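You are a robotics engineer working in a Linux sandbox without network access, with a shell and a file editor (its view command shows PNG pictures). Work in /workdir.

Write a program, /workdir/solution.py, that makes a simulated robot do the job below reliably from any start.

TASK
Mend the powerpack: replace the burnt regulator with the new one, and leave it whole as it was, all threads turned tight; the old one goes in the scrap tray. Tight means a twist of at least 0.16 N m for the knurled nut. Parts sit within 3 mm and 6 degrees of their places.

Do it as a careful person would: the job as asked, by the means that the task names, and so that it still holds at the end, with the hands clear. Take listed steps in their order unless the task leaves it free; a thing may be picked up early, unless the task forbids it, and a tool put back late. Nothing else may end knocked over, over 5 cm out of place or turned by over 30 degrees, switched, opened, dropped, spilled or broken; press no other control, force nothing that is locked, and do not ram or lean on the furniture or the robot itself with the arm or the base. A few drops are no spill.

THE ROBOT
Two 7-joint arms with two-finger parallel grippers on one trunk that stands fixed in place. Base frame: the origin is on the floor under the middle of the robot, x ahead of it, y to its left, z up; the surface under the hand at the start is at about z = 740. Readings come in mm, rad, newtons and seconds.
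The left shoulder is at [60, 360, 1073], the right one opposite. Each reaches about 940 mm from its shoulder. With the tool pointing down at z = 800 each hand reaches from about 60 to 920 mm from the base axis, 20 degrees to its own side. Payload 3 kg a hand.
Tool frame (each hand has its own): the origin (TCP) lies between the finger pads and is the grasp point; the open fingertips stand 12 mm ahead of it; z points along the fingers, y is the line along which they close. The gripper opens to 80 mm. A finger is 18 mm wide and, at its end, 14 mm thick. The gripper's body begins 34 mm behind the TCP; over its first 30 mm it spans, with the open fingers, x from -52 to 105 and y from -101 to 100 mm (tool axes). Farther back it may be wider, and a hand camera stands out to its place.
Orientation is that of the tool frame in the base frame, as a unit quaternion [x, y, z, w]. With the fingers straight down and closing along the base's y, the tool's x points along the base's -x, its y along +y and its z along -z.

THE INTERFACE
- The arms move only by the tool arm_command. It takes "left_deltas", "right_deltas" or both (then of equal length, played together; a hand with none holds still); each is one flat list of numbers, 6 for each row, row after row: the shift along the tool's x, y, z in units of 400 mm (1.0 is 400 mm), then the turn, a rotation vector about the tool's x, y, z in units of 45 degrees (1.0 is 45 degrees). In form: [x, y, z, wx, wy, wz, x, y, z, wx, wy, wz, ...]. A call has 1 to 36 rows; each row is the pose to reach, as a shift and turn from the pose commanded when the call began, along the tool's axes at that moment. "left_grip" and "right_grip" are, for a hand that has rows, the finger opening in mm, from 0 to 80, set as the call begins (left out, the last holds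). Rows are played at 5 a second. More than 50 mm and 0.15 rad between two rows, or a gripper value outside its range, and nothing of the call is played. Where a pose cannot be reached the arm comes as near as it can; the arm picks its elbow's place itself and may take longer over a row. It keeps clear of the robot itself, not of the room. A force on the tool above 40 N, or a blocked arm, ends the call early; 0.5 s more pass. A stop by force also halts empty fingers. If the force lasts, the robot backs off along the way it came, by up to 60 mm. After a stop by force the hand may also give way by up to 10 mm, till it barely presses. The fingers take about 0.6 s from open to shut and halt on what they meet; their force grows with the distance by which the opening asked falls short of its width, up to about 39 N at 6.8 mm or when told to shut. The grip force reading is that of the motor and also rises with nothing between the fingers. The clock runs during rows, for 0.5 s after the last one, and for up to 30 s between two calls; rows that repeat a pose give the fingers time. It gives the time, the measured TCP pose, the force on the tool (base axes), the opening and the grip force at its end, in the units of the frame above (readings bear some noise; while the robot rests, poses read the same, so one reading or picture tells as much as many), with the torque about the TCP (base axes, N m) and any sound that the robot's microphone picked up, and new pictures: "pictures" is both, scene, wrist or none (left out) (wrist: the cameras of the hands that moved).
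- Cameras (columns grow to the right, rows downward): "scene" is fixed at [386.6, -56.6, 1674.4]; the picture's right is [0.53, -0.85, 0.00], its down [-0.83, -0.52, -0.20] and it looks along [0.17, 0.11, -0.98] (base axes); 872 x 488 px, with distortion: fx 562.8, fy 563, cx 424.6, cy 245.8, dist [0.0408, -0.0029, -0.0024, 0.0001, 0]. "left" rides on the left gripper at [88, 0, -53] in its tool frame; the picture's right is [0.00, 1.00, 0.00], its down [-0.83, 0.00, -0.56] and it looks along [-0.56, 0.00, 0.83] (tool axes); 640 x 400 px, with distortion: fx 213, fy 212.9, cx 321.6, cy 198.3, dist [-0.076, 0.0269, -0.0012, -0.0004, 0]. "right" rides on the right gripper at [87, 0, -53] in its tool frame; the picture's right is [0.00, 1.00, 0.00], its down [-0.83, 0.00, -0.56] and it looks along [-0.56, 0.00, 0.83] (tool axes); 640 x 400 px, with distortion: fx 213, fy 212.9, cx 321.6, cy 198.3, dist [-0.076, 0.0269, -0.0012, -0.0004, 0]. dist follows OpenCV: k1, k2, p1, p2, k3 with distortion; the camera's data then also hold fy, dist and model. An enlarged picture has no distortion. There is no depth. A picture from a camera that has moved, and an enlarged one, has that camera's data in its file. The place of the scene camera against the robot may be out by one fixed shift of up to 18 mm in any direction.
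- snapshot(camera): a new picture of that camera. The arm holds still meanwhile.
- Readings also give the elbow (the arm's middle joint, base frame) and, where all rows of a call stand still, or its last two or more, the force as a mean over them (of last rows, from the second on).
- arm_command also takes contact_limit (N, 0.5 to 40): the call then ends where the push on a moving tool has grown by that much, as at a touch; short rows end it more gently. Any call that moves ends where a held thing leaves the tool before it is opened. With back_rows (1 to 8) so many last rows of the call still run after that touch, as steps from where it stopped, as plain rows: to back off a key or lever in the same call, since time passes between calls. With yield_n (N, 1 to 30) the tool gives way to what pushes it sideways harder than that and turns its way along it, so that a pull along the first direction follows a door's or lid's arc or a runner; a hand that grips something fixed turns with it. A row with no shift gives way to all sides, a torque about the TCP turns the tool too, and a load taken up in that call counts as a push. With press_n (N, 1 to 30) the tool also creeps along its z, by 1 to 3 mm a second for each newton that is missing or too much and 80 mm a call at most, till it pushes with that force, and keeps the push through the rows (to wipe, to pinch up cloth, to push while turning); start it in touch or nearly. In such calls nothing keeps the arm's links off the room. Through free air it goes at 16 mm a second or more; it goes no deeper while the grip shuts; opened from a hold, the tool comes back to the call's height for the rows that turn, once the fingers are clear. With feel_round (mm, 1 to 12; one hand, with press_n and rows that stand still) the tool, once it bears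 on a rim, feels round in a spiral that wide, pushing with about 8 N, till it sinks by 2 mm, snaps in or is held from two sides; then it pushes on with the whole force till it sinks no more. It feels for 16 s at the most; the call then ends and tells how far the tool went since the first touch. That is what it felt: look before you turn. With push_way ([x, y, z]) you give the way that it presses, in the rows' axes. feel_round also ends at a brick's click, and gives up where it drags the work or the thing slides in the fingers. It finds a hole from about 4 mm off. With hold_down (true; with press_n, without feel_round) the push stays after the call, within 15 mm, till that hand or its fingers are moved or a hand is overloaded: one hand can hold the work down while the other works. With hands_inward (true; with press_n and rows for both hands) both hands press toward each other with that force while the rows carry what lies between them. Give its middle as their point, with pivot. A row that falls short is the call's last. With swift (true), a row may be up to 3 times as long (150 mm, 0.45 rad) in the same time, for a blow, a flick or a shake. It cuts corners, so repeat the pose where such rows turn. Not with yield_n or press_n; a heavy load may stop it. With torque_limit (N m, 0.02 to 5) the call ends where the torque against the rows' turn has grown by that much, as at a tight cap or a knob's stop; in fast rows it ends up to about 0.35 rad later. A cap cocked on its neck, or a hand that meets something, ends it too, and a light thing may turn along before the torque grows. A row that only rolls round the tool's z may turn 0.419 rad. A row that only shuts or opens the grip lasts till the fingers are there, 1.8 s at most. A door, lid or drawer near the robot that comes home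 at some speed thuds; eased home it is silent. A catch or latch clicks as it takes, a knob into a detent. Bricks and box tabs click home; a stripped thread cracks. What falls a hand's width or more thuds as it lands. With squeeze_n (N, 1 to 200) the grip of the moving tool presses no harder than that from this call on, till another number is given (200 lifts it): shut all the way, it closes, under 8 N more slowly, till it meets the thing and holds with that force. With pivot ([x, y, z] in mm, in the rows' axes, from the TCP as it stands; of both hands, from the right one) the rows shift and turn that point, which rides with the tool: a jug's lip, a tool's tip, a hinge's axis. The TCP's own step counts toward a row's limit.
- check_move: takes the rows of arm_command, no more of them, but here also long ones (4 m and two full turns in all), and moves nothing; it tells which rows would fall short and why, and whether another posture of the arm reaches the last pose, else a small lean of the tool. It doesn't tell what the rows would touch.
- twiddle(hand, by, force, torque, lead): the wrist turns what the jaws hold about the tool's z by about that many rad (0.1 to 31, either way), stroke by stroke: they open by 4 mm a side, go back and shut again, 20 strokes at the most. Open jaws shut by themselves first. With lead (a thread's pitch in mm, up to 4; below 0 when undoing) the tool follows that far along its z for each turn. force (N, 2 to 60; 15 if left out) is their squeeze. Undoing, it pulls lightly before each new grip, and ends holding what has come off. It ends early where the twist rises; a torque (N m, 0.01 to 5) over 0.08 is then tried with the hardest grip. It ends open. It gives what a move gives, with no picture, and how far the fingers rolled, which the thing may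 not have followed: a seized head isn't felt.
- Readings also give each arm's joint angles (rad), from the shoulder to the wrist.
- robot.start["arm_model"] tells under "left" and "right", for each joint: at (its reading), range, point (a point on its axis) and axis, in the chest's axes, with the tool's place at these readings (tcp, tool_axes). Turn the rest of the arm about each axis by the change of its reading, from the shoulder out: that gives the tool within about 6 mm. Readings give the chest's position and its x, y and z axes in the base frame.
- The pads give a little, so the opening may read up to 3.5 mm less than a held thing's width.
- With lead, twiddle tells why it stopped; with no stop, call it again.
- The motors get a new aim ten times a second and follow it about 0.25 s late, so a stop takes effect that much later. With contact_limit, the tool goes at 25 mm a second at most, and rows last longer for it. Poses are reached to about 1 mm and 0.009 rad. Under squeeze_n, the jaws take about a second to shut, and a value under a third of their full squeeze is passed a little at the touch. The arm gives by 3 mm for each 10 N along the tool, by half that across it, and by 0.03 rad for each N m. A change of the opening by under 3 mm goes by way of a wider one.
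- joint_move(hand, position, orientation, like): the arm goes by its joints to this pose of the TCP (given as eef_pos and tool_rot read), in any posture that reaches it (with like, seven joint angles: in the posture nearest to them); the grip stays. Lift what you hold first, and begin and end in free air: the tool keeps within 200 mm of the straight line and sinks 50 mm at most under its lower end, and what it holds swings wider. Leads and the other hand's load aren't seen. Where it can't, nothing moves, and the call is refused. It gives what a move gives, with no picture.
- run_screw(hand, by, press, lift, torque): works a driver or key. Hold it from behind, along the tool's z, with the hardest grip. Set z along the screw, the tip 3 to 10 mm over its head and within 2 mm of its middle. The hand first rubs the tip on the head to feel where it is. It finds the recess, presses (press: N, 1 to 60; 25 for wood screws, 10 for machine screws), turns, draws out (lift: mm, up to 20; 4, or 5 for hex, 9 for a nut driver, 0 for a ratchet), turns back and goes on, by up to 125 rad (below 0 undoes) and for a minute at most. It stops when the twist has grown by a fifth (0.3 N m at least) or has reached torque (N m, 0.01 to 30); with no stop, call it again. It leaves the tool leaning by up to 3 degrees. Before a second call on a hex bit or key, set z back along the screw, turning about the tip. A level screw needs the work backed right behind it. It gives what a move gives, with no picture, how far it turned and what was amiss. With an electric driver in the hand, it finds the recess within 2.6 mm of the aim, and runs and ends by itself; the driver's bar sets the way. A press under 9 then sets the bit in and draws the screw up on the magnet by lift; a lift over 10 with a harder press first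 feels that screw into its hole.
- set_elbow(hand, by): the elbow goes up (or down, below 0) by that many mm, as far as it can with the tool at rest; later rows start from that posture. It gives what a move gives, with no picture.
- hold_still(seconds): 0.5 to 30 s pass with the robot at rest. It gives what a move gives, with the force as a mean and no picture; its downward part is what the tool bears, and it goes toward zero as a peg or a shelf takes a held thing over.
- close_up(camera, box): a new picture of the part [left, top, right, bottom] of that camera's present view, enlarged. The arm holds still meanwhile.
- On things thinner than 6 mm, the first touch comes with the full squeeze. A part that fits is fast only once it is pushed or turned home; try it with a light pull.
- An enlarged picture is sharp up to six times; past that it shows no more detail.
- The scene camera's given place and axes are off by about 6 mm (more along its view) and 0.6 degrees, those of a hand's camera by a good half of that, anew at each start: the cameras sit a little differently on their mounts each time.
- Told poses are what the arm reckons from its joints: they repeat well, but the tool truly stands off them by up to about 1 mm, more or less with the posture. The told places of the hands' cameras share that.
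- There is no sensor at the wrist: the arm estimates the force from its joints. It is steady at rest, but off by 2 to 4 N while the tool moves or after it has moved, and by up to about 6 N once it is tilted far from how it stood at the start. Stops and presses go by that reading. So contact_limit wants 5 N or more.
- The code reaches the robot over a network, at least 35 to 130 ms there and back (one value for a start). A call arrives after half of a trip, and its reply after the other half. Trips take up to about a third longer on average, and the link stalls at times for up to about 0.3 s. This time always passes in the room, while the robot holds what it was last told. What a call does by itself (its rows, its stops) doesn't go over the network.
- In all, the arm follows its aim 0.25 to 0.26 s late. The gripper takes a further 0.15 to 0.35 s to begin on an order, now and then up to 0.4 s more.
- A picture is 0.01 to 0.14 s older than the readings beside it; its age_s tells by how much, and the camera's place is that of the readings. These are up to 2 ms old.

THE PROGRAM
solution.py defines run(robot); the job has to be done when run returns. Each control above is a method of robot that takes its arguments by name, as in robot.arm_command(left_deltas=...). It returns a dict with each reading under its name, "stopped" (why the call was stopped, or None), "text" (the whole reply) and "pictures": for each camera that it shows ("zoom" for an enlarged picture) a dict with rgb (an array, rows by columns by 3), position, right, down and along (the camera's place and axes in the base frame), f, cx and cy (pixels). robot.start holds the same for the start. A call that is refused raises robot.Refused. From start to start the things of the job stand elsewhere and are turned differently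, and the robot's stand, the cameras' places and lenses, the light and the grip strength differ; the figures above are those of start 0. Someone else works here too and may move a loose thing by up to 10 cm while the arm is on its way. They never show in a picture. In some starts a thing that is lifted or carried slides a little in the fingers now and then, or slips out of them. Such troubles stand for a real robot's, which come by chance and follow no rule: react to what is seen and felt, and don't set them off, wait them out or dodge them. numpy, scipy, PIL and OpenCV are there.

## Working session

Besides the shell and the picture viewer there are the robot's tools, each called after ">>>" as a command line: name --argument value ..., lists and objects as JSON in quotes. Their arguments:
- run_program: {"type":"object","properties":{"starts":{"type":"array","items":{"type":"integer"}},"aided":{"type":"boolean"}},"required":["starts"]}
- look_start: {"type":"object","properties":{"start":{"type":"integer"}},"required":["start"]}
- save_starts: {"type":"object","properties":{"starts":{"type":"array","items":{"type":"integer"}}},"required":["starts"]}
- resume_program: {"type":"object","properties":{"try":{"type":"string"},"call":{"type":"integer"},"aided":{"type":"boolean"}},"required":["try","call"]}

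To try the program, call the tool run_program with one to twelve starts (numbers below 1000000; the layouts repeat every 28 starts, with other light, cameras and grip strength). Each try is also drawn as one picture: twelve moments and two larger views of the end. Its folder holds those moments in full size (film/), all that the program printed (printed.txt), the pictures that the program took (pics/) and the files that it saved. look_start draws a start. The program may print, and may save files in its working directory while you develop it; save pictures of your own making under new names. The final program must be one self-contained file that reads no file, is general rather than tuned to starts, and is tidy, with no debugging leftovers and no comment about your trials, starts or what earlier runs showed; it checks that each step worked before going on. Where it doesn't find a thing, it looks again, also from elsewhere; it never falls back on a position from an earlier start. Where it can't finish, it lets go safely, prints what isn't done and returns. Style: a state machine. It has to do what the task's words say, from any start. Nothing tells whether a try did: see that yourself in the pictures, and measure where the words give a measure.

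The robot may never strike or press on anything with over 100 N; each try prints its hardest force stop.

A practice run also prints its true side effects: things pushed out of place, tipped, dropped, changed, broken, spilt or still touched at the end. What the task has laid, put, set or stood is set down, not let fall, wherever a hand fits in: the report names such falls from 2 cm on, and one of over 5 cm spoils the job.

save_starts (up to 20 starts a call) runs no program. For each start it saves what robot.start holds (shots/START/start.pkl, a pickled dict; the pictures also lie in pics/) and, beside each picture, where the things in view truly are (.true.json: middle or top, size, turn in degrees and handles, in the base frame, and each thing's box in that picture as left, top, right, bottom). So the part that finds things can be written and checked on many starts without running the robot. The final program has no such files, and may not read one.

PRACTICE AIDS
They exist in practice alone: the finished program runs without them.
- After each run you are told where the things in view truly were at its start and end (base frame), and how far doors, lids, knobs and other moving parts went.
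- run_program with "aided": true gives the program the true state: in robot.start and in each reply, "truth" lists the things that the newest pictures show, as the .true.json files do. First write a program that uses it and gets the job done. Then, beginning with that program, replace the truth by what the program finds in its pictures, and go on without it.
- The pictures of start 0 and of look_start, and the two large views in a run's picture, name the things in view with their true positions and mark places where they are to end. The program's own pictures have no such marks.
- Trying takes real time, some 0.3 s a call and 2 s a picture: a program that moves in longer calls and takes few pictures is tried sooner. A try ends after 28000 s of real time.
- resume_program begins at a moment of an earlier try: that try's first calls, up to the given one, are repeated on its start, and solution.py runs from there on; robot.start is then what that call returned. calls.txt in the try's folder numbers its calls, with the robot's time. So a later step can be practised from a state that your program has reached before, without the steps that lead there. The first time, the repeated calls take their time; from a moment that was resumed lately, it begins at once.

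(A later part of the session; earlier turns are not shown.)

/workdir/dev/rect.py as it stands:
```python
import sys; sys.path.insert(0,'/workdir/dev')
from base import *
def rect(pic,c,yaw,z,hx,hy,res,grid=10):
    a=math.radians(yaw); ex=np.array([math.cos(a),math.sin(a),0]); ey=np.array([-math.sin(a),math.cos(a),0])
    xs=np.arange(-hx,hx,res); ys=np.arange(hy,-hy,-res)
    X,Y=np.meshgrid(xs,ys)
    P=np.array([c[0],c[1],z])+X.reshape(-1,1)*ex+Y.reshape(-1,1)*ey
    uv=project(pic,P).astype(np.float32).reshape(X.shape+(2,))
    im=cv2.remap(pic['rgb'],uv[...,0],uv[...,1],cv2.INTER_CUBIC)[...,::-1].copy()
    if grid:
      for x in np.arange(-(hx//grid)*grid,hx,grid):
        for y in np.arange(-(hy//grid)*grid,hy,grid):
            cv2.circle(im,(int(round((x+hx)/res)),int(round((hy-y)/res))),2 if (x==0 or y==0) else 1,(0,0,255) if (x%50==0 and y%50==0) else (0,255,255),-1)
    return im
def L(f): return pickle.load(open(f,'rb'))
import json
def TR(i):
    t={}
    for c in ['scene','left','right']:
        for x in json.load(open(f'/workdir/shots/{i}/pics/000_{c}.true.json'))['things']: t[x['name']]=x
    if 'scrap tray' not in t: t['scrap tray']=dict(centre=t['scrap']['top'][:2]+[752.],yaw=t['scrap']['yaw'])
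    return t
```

View /workdir/view/m.png

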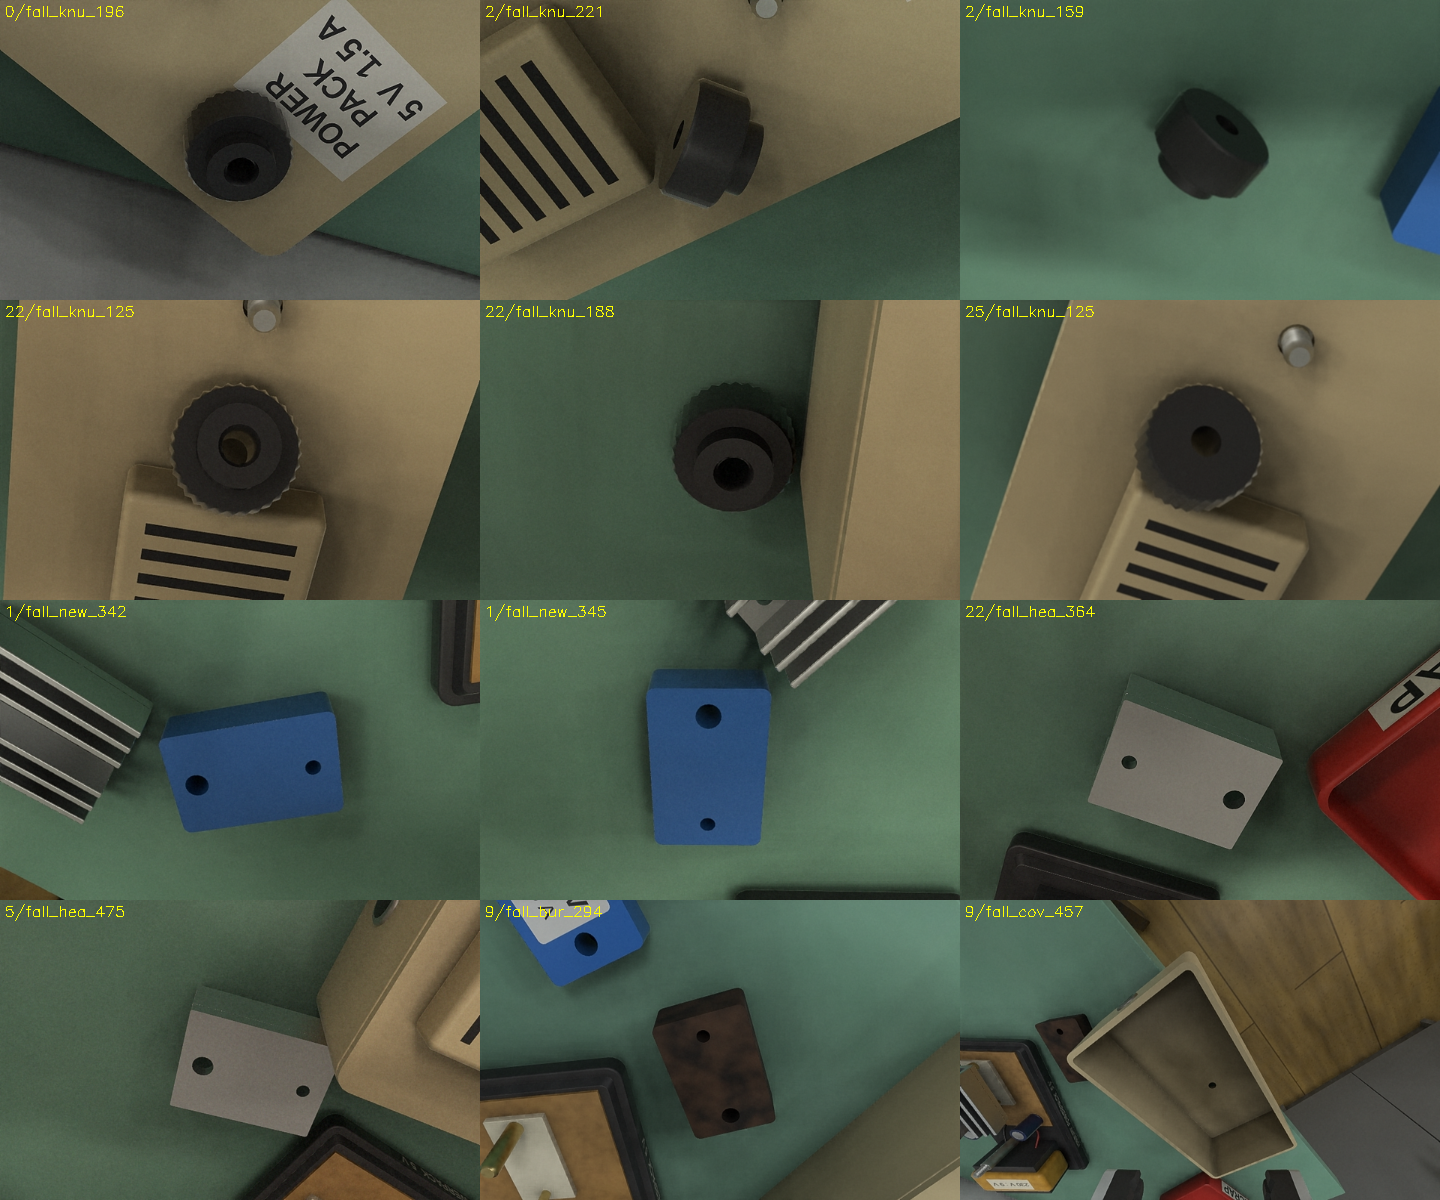

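```bash
cd /workdir && for s in 0 3 5 22; do echo "== $s"; grep -n "TRUTH moved scrap" runs/022_start$s/log.txt | head -4 | cut -c1-170; done; n=$(grep -n "TRUTH moved scrap" runs/022_start0/log.txt | head -1 | cut -d: -f1); sed -n "$((n-22)),$((n+4))p" runs/022_start0/log.txt | cut -c1-210
```

```text
== 0
399: 430.1 #393    TRUTH moved scrap tray [639.0, 128.0, 752.0] -6.0 -> [652.0, 125.0, 753.0] -20.0 0
403: 432.7 #395    TRUTH moved scrap tray [651.0, 125.0, 758.0] -20.0 -> [652.0, 126.0, 848.0] -20.0 0
407: 434.7 #397    TRUTH moved scrap tray [652.0, 126.0, 848.0] -20.0 -> [657.0, 17.0, 848.0] 20.0 1
412: 437.5 #399    TRUTH moved scrap tray [657.0, 17.0, 848.0] 20.0 -> [658.0, 32.0, 762.0] 25.0 11
== 3
475: 517.3 #494    TRUTH moved scrap tray [527.0, -393.0, 752.0] -33.0 -> [531.0, -386.0, 752.0] -30.0 0
== 5
== 22
231: 301.3 #242    TRUTH moved scrap tray [764.0, 83.0, 752.0] -120.0 -> [768.0, 89.0, 752.0] -121.0 0
 399.9 #370   l 5 {} [470.7 41.5 853.4] yaw 120 F [1.1 -0.5 0.1] Tz 0.01 gap 33.3 22.1   
 399.9 #371 load new regulator share 1.00/61 step [-1.8 0.0 -0.7] [0.1 0.3 -0.0] ERR [0.6 -0.0 0.1] yaw 0.6 tilt 0.3/0
 403.1 #372   l 12 {} [684.2 -31.9 852.1] yaw 28 F [1.3 -0.8 0.6] Tz -0.05 gap 33.3 22.6   
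 403.1 #372 DROP new regulator foot at [682.7 -32.8 834.8]
 404.6 #373   l 1 {'left_grip': 37.0} [701.6 -37.6 852.4] yaw 21 F [0.7 -0.6 0.2] Tz -0.06 gap 37.2 0.0   
 407.0 #374   l 3 {'left_grip': 0.0} [701.5 -37.6 852.4] yaw 21 F [1.1 -0.3 1.2] Tz -0.05 gap 0.0 0.0   
 407.0 #374 !!!!! SETBACK the left arm stopped on its way: out of reach
 411.4 #379   l 17 {} [611.0 93.5 980.1] yaw 154 F [0.7 -0.4 1.2] Tz -0.04 gap 0.0 0.0   
 411.4 #381 FELL new regulator {'name': 'new regulator', 'centre': [643.0, 58.0, 748.0], 'size': [52.0, 34.0, 16.0], 'yaw': 175.0, 'tilt': 0, 'foot_top_z': [740.0, 756.0]}
 411.4 #383 glance new regulator share 1.00/67  step [9.0 -4.7 -20.5] 2.5 ERR [-0.4 1.3 0.5] yaw 0.2 tilt 0.5/0  
 411.4 #383 spot new regulator [642.6 59.3 740.5] ERR [-0.4 1.3 0.5] yaw 0.2 tilt 0.5/0
 414.8 #384   l 9 {'left_grip': 61.0} [642.2 59.6 847.4] yaw 85 F [0.8 -1.0 0.8] Tz 0.07 gap 60.5 0.1   
 414.8 #385 glance new regulator share 1.00/72  step [0.7 -0.1 -1.5] 0.2 ERR [0.3 1.2 -1.1] yaw 0.4 tilt 0.5/0  
 414.8 #385 plan new regulator left turn 0 lean 0 skew -15 cost 18  [700 -38 760]
 418.7 #386   l 15 {'left_grip': 55.0} [700.6 -38.9 847.9] yaw -159 F [0.4 -0.9 2.1] Tz 0.04 gap 55.4 0.0   
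 418.7 #387 glance powerpack base share 0.91/122  step [-2.2 -1.1 0.0] -0.0 ERR [-1.1 -0.3 -1.0] yaw 0.6 tilt 0.3/0  
 420.7 #388   l 6 {'left_grip': 55.0} [643.3 59.5 846.9] yaw 160 F [1.9 -0.6 0.4] Tz 0.05 gap 55.4 0.0   
 420.7 #389 glance new regulator share 1.00/67  step [-1.3 -0.5 -0.1] -0.2 ERR [-1.0 0.7 -0.1] yaw 0.2 tilt 0.1/0  
 422.5 #390   l 5 {} [642.3 58.3 780.5] yaw 160 F [0.1 -0.7 1.4] Tz 0.02 gap 55.4 0.0   
 422.5 #391 glance new regulator share 1.00/67  step [-0.9 0.3 -0.6] -0.0 ERR [-2.0 1.1 -0.8] yaw 0.2 tilt 0.1/0  
 424.5 #392   l 6 {'contact_limit': 8} [641.2 59.3 756.8] yaw 160 F [0.6 -0.1 1.4] Tz 0.02 gap 55.4 0.0   
 430.1 #393    TRUTH moved burnt regulator [644.0, 128.0, 752.0] 173.0 -> [652.0, 126.0, 752.0] 165.0 0
 430.1 #393    TRUTH moved scrap tray [639.0, 128.0, 752.0] -6.0 -> [652.0, 125.0, 753.0] -20.0 0
 430.1 #393   l 1 {'squeeze_n': 25, 'left_grip': 0.0} [641.1 59.2 756.9] yaw 160 F [1.4 -0.4 1.5] Tz 0.01 gap 36.5 22.5   
 431.1 #394   l 2 {'contact_limit': 12} [640.6 59.4 762.5] yaw 160 F [0.0 -2.2 -1.5] Tz -0.01 gap 36.5 23.1   
 432.7 #395    TRUTH moved burnt regulator [652.0, 126.0, 758.0] 165.0 -> [652.0, 127.0, 847.0] 165.0 0
 432.7 #395    TRUTH moved scrap tray [651.0, 125.0, 758.0] -20.0 -> [652.0, 126.0, 848.0] -20.0 0
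```

```bash
cd /workdir && for s in 3 5 22; do echo "== $s"; n=$(grep -n "TRUTH moved scrap" runs/022_start$s/log.txt | head -1 | cut -d: -f1); [ -n "$n" ] && sed -n "$((n-6)),$((n+1))p" runs/022_start$s/log.txt | cut -c1-190; done; cat dev/plan_all.py | head -40; ls shots | head -50 | tr '\n' ' '
```

```text
== 3
 511.5 #490   r 2 {'contact_limit': 12} [706.3 -361.1 811.9] yaw 174 F [-0.2 1.1 -1.6] Tz 0.01 gap 39.5 34.7   
 513.1 #491   r 5 {} [706.8 -360.9 901.6] yaw 174 F [-1.7 0.2 -1.4] Tz 0.02 gap 39.5 34.9   
 513.1 #492 load cover share 0.99/119 step [-0.3 0.5 -0.1] [0.4 -0.1 0.3] ERR [0.8 1.3 0.9] yaw 0.2 tilt 0.2/0
 515.8 #493   r 9 {} [514.6 -526.6 900.9] yaw -174 F [1.5 0.7 -1.4] Tz 0.07 gap 39.5 35.1   
 515.8 #493 DROP cover foot at [562.0 -521.6 834.5]
 517.3 #494    TRUTH moved burnt regulator [507.0, -478.0, 748.0] -146.0 -> [503.0, -469.0, 748.0] -168.0 0
 517.3 #494    TRUTH moved scrap tray [527.0, -393.0, 752.0] -33.0 -> [531.0, -386.0, 752.0] -30.0 0
 517.3 #494   r 2 {'right_grip': 43.0} [472.3 -564.5 901.3] yaw -172 F [0.6 -0.8 1.6] Tz 0.00 gap 42.5 0.1   
== 5
== 22
 295.0 #237   l 1 {'squeeze_n': 25, 'left_grip': 0.0} [617.8 -121.5 777.5] yaw 81 F [1.9 -0.4 -0.3] Tz -0.07 gap 33.4 22.3   
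 296.9 #238   l 6 {'contact_limit': 12} [617.8 -121.9 805.8] yaw 81 F [-0.5 -0.8 -2.5] Tz -0.07 gap 33.4 22.5   
 298.1 #239   l 3 {} [618.0 -121.9 852.0] yaw 81 F [0.7 0.2 -1.1] Tz 0.14 gap 33.4 22.0   
 298.1 #240 load burnt regulator share 1.00/61 step [-0.4 0.1 -1.0] [0.1 0.1 -0.1] ERR [-0.1 -0.3 -1.0] yaw -0.3 tilt 0.1/0
 300.1 #241   l 6 {} [708.9 4.9 851.7] yaw 127 F [0.3 -1.7 -1.5] Tz 0.04 gap 33.4 21.5   
 300.1 #241 DROP burnt regulator foot at [709.1 4.6 834.7]
 301.3 #242    TRUTH moved scrap tray [764.0, 83.0, 752.0] -120.0 -> [768.0, 89.0, 752.0] -121.0 0
 301.3 #242   l 3 {'left_grip': 37.0} [753.6 68.0 850.6] yaw 150 F [0.5 -0.3 -0.4] Tz -0.08 gap 37.4 0.0   
import sys; sys.path.insert(0,'/workdir/dev')
from rect import *
import json
ims=[];out={}
for i in range(28):
    s=L(f'shots/{i}/start.pkl'); pic=s['pictures']['scene']; t=TR(i)
    c=np.array(t['powerpack base']['centre'][:2]); res=2.
    im=rect(pic,c,0,740,600,600,res,0)
    hsv=cv2.cvtColor(cv2.GaussianBlur(im,(0,0),1),cv2.COLOR_BGR2HSV)
    m=((hsv[...,0]>45)&(hsv[...,0]<95)&(hsv[...,1]>45)&(hsv[...,2]>20)).astype(np.uint8)
    m=cv2.morphologyEx(m,cv2.MORPH_OPEN,np.ones((3,3)))
    n,lab,st,_=cv2.connectedComponentsWithStats(m); k=1+np.argmax(st[1:,4])
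    ys,xs=np.nonzero(lab==k); P=np.c_[c[0]-600+xs*res,c[1]+600-ys*res]
    R=cv2.minAreaRect(P.astype(np.float32))
    img=np.full((400,320,3),255,np.uint8)
    f=lambda p:(np.c_[160-np.array(p)[...,1].ravel()/4.5,330-np.array(p)[...,0].ravel()/4.5]*16).astype(np.int32)
    cv2.polylines(img,[f(cv2.boxPoints(R))],True,(0,160,0),1,cv2.LINE_AA,4)
    for nme,sz,col in(('powerpack base',(164,88),(0,100,150)),('new regulator',(52,34),(255,0,0)),('scrap tray',(130,100),(0,0,255))):
        q=t[nme]; a=math.radians(q['yaw']); Rm=np.array([[math.cos(a),-math.sin(a)],[math.sin(a),math.cos(a)]])
        pts=np.array([[1,1],[1,-1],[-1,-1],[-1,1]])*sz/2@Rm.T+q['centre'][:2]
        cv2.polylines(img,[f(pts)],True,col,1,cv2.LINE_AA,4); cv2.line(img,tuple(f(q['centre'][:2])[0]),tuple(f(Rm[:,0]*sz[0]/2+q['centre'][:2])[0]),col,1,cv2.LINE_AA,4)
    for y,h in((360,'left'),(-360,'right')):
        cv2.circle(img,tuple(f([60,y])[0]),4*16,(0,0,0),-1,cv2.LINE_AA,4); cv2.circle(img,tuple(f([60,y])[0]),int(780/4.5*16),(200,200,200),1,cv2.LINE_AA,4)
        cv2.drawMarker(img,tuple(f(s[h+'_eef_pos'][:2])[0]//16),(200,0,200),cv2.MARKER_CROSS,8)
    cv2.putText(img,str(i),(4,100),0,0.7,(0,0,0),2); ims.append(img[80:380])
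    print(i,s['left_eef_pos'],s['right_eef_pos'],s['chest position'])
cv2.imwrite('view/m.png',np.vstack([np.hstack(ims[k:k+7]) for k in range(0,28,7)]))
0 1 10 11 12 13 14 15 16 17 18 19 2 20 21 22 23 24 25 26 27 3 4 5 6 7 8 9 900 901 902 903 904 905 906 907 908 909 910 911 912 913 914 915 916 917 918 919 
```

```bash
cd /workdir && for s in 3 9; do grep -n -B3 "left arm stopped on its way: out of reach" runs/022_start$s/log.txt | cut -c1-330 | tail -4; done; python3 - <<'E'
import pickle
s=pickle.load(open('/workdir/shots/0/start.pkl','rb'))
for h in ('left',):
    m=s['arm_model'][h]
    for k in m: print(k,m[k])
E
cat dev/plan_test.py | head -50; cat dev/t2.py | head -40
```

```text
495- 540.0 #521 spot cover None 
496- 545.5 #522   r 16 {} [305.4 -271.1 1148.4] yaw 150 F [1.0 0.4 -0.9] Tz -0.02 gap 60.5 0.1   
497- 549.5 #523   l 19 {} [435.9 -181.9 996.3] yaw 133 F [0.3 0.4 -1.1] Tz 0.22 gap 80.0 0.0   
498: 549.5 #523 !!!!! SETBACK the left arm stopped on its way: out of reach
448- 515.1 #467 spot cover None 
449- 520.4 #468   r 16 {} [304.3 -271.5 1149.1] yaw 150 F [2.0 0.7 -0.7] Tz 0.05 gap 60.3 0.0   
450- 524.8 #469   l 19 {} [448.4 -182.8 992.5] yaw 133 F [0.6 0.7 0.7] Tz 0.09 gap 79.9 0.2   
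451: 524.8 #469 !!!!! SETBACK the left arm stopped on its way: out of reach
at [0.06981, -0.06912, 0.09477, 2.06856, 0.00681, 1.14127, 0.16214]
range [[-2.86234, 2.86234], [-1.72788, 1.72788], [-2.86234, 2.86234], [0.10472, 3.03687], [-2.86234, 2.86234], [-0.57596, 3.12414], [-3.64774, 2.07694]]
point [[60.0, 360.0, 0.0], [60.0, 360.0, 0.0], [38.2, 361.5, 315.2], [119.4, 348.0, 320.9], [497.9, 285.8, 236.2], [497.9, 285.8, 236.2], [584.8, 271.7, 129.2]]
axis [[0.0, 0.0, -1.0], [0.0698, 0.9976, 0.0], [0.0688, -0.0048, -0.9976], [0.1637, 0.9865, 0.0065], [-0.8975, 0.1461, 0.416], [0.1609, 0.987, 0.0003], [-0.0005, -0.0002, 1.0]]
slides [False, False, False, False, False, False, False]
tcp [584.8, 271.7, 29.2]
tool_axes [[-1.0, -0.0005, -0.0005], [-0.0005, 1.0, 0.0002], [0.0005, 0.0002, -1.0]]
import sys; sys.path.insert(0,'/workdir/dev')
from rect import L,TR
from sol import *
import time
M=L('/workdir/dev/mounts.pkl')
class R: pass
def setup(i):
    r=R(); r.start=s=L(f'/workdir/shots/{i}/start.pkl'); arms=[Arm(r,h) for h in('left','right')]
    for a in arms: a.mount=M[i,a.hand]
    sc=Scene(arms); sc.table=Table.find([a.view(s['pictures'][a.hand]) for a in arms]); t=TR(i)
    for th,n,z in((sc.cover,'powerpack cover',752),(sc.new,'new regulator',740),(sc.tray,'scrap tray',740)): sc.note(th,flat_pose(*t[n]['centre'][:2],z,t[n]['yaw']*DEG))
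    return sc
def use(sc,arm):
    for a in sc.arms: a.parked=a is not arm
def desc(sc,p,th):
    h=p.grasp.hold; a=p.grasp.arm; w=lambda T:sc.table.to_wall(carry(T@h,hand_points(p.grasp.opening))).min()
    return '%s%s%d%s%s%s:%.0f%s%s'%('~' if p.relay else '',a.hand[0],round(yaw_of(h)/DEG),'s%d'%round(p.grasp.skew/DEG) if p.grasp.skew else '','p%d'%round(tilt_of(h)/DEG) if tilt_of(h)>.01 else '','t%d'%round(tilt_of(p.goal)/DEG) if tilt_of(p.goal)>.01 else '',p.cost,
      '[w%.0f]'%min(w(th.pose),w(p.goal)) if min(w(th.pose),w(p.goal))<15 else '', '[r%.0f]'%max(a.posture(T@h)[0] for T in(th.pose,p.goal)) if max(a.posture(T@h)[0] for T in(th.pose,p.goal))>690 else '')
def draw(sc,i,extra):
    img=np.full((300,320,3),255,np.uint8); c=sc.table.pose[:2,3]
    f=lambda p:(np.c_[160-(np.array(p)[...,1].ravel()-c[1])/2.4,150-(np.array(p)[...,0].ravel()-c[0])/2.4]*16).astype(np.int32)
    box=lambda T,l,w:carry(T,np.array([[1,1,0],[1,-1,0],[-1,-1,0],[-1,1,0]])*[l/2,w/2,0])
    cv2.polylines(img,[f(box(sc.table.pose,*sc.table.half*2))],True,(0,160,0),1,cv2.LINE_AA,4)
    for th,T,col in extra:
        cv2.polylines(img,[f(box(T,*th.size[:2]))],True,col,1,cv2.LINE_AA,4); cv2.line(img,tuple(f(T[:3,3])[0]),tuple(f(carry(T,(th.size[0]/2,0,0)))[0]),col,1,cv2.LINE_AA,4)
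    cv2.putText(img,str(i),(4,20),0,0.7,(0,0,0),2); return img
def rehearse(sc,i):
    o=str(i); t0=time.time(); ex=[(sc.tray,sc.tray.pose,(0,0,255)),(sc.new,sc.new.pose,(255,0,0))]
    home=sc.base.pose; sh=sc.roomier_place(home)
    if sh is not None:
        ex.append((sc.base,home,(200,200,200))); h0=sc.handiness()
        g=sh@make_pose(sc.nut.seat); gr=sc.pack_grasp(sh); p=Plan(gr,g,gr.cost)
        o+=' shift %.0f %.0f(%s)'%(apart(sh,home),wrap(yaw_of(sh)-yaw_of(home))/DEG,desc(sc,p,sc.nut) if p.grasp else 'NONE'); sc.note(sc.cover,sh@make_pose(sc.cover.seat)); o+=' %.0f>%.0f'%(h0,sc.handiness())
    else: o+=' h%.0f'%sc.handiness()
    ex.append((sc.base,sc.base.pose,(0,0,0)))
    st=sc.strokes(); a=st.arm; use(sc,a); o+=' nut %s %.0f'%(a.hand[0],(st.last-st.first)/DEG); na=a
    sq=lambda g:is_upright(g)
    for th,spots,suits,seat,col in((sc.nut,sc.nut_spots,lambda g:g.arm is na and is_upright(g),False,(0,0,0)),(sc.cover,sc.table_spots,sq,False,(0,120,180)),(sc.sink,sc.table_spots,sq,False,(130,130,130)),(sc.old,sc.tray_spots,lambda g:True,False,(0,40,100)),
        (sc.new,sc.seat_spots,sq,True,(255,0,0)),(sc.sink,sc.seat_spots,sq,True,0),(sc.cover,sc.seat_spots,sq,True,0),(sc.nut,sc.seat_spots,lambda g:g.arm is na and is_upright(g),True,0)):
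        o+=' | '+th.name.split()[0][:4]
        for _ in range(3):
            try: p=sc.plan(th,spots(th),suits)
            except Setback as e: o+=' FAIL'; return o,ex
            o+=' '+desc(sc,p,th); use(sc,p.grasp.arm); th.seated=seat and not p.relay; th.pose=levelled(p.goal,p.goal[2,3])
            if not th.seated: ex.append((th,th.pose,col))
            if not p.relay: break
    return o+' %.0fs'%(time.time()-t0),ex
if __name__=='__main__':
    ims=[]
    for i in ([int(a) for a in sys.argv[1:]] or range(28)):
exec(open('/workdir/dev/t.py').read().split("for f,names")[0])
import json,glob
def pic(f):
    d=json.load(open(f)); d={k:(np.array(v) if isinstance(v,list) else v) for k,v in d.items()}; d['rgb']=cv2.imread(f[:-5]+'.png')[...,::-1].copy(); return d
for r in ['shots/1']+sorted(glob.glob('runs/*_start1'))[:3]+['shots/2','runs/015_start2','runs/016_start2','shots/6','runs/015_start6','runs/016_start6']:
    for h in('left','right'):
        fs=sorted(glob.glob(r+f'/pics/000_{h}.json'))
        if not fs: continue
        arm.reading=dict(arm.reading,left_finger_gap=79.9); arm.mount=MOUNT
        ok=arm.calibrate(pic(fs[0])); print(r,h,ok,np.round(offset(MOUNT,arm.mount)[:3],2))
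a=np.array([offset(MOUNT,m)[:3] for m in M.values()]); print(len(a),a.std(0),np.abs(a).max(0))
```

```bash
cd /workdir && python3 - <<'E'
import glob,re,math,numpy as np
R=[]
for f in glob.glob('runs/02[012]_*/log.txt'):
    for l in open(f):
        m=re.search(r'#\d+\s+([lr]) \d+ \{.*?\} \[(\S+) (\S+) (\S+)\] yaw (\S+)',l)
        if m:
            s=1 if m.group(1)=='l' else -1; x,y,z=map(float,m.group(2,3,4))
            R.append((math.degrees(math.atan2(360-s*y,x-60)),x,s*y,z,f[5:16]))
R.sort(reverse=True); seen=set()
for r in R:
    k=(r[4],round(r[0]))
    if k not in seen and len(seen)<25: seen.add(k); print(np.round(r[:4]),r[4])
E
grep -h "" runs/022_start3/calls.txt | sed -n 523p | cut -c1-300; ls runs/022_start3
```

```text
[  55.  433. -182.  999.] 022_start3/
[  55.  447. -182.  997.] 022_start9/
[  54.  448. -183.  992.] 022_start9/
[  51.  503. -191.  894.] 022_start0/
[  50.  448. -107.  763.] 021_start25
[  49.  506. -157.  846.] 021_start7/
[ 49. 397. -29. 828.] 022_start7/
[ 49. 442. -78. 761.] 022_start1/
[ 49. 449. -84. 876.] 022_start22
[  49.  470. -106.  781.] 021_start11
[  49.  471. -107.  856.] 020_start11
[ 49. 452. -86. 808.] 020_start10
[ 49. 452. -84. 875.] 022_start10
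[ 48. 453. -84. 806.] 022_start10
[  48.  545. -186.  806.] 021_start15
[  48.  527. -159.  855.] 022_start7/
[  48.  493. -116.  901.] 021_start22
[ 48. 442. -60. 854.] 020_start4/
[ 48. 451. -70. 782.] 020_start12
[  47.  537. -158.  847.] 020_start20
[  47.  528. -149.  858.] 022_start7/
[  47.  510. -128.  780.] 020_start4/
[  47.  553. -173.  900.] 020_start6/
[  47.  583. -194.  909.] 021_start21
[  46.  532. -136.  804.] 022_start7/
523 549.5 s arm_command
calls.txt
fall_bur_269.pkl
fall_bur_272.pkl
fall_bur_278.pkl
fall_bur_281.pkl
fall_bur_285.pkl
fall_bur_288.pkl
fall_cov_499.pkl
fall_cov_502.pkl
fall_cov_505.pkl
fall_cov_508.pkl
fall_hea_394.pkl
fall_hea_415.pkl
fall_hea_418.pkl
fall_hea_442.pkl
fall_hea_445.pkl
fall_hea_448.pkl
fall_hea_451.pkl
fall_knu_117.pkl
fall_knu_156.pkl
fall_knu_159.pkl
fall_knu_181.pkl
fall_knu_184.pkl
fall_knu_212.pkl
fall_knu_215.pkl
fall_new_306.pkl
fall_new_309.pkl
fall_new_339.pkl
fall_new_342.pkl
fall_new_345.pkl
fall_new_348.pkl
fall_new_370.pkl
fall_new_373.pkl
film
film.png
gl_007.pkl
gl_121.pkl
gl_122.pkl
gl_123.pkl
gl_124.pkl
gl_125.pkl
gl_128.pkl
gl_129.pkl
gl_130.pkl
gl_131.pkl
gl_132.pkl
gl_161.pkl
gl_186.pkl
gl_379.pkl
gl_381.pkl
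gl_382.pkl
gl_386.pkl
gl_387.pkl
gl_453.pkl
gl_454.pkl
gl_455.pkl
gl_456.pkl
gl_457.pkl
gl_460.pkl
gl_461.pkl
gl_462.pkl
gl_463.pkl
gl_464.pkl
gl_467.pkl
gl_468.pkl
gl_469.pkl
gl_470.pkl
gl_471.pkl
gl_474.pkl
gl_475.pkl
gl_476.pkl
gl_477.pkl
gl_478.pkl
gl_512.pkl
gl_513.pkl
gl_514.pkl
gl_517.pkl
gl_518.pkl
gl_519.pkl
log.txt
pics
printed.txt
solution.py
```

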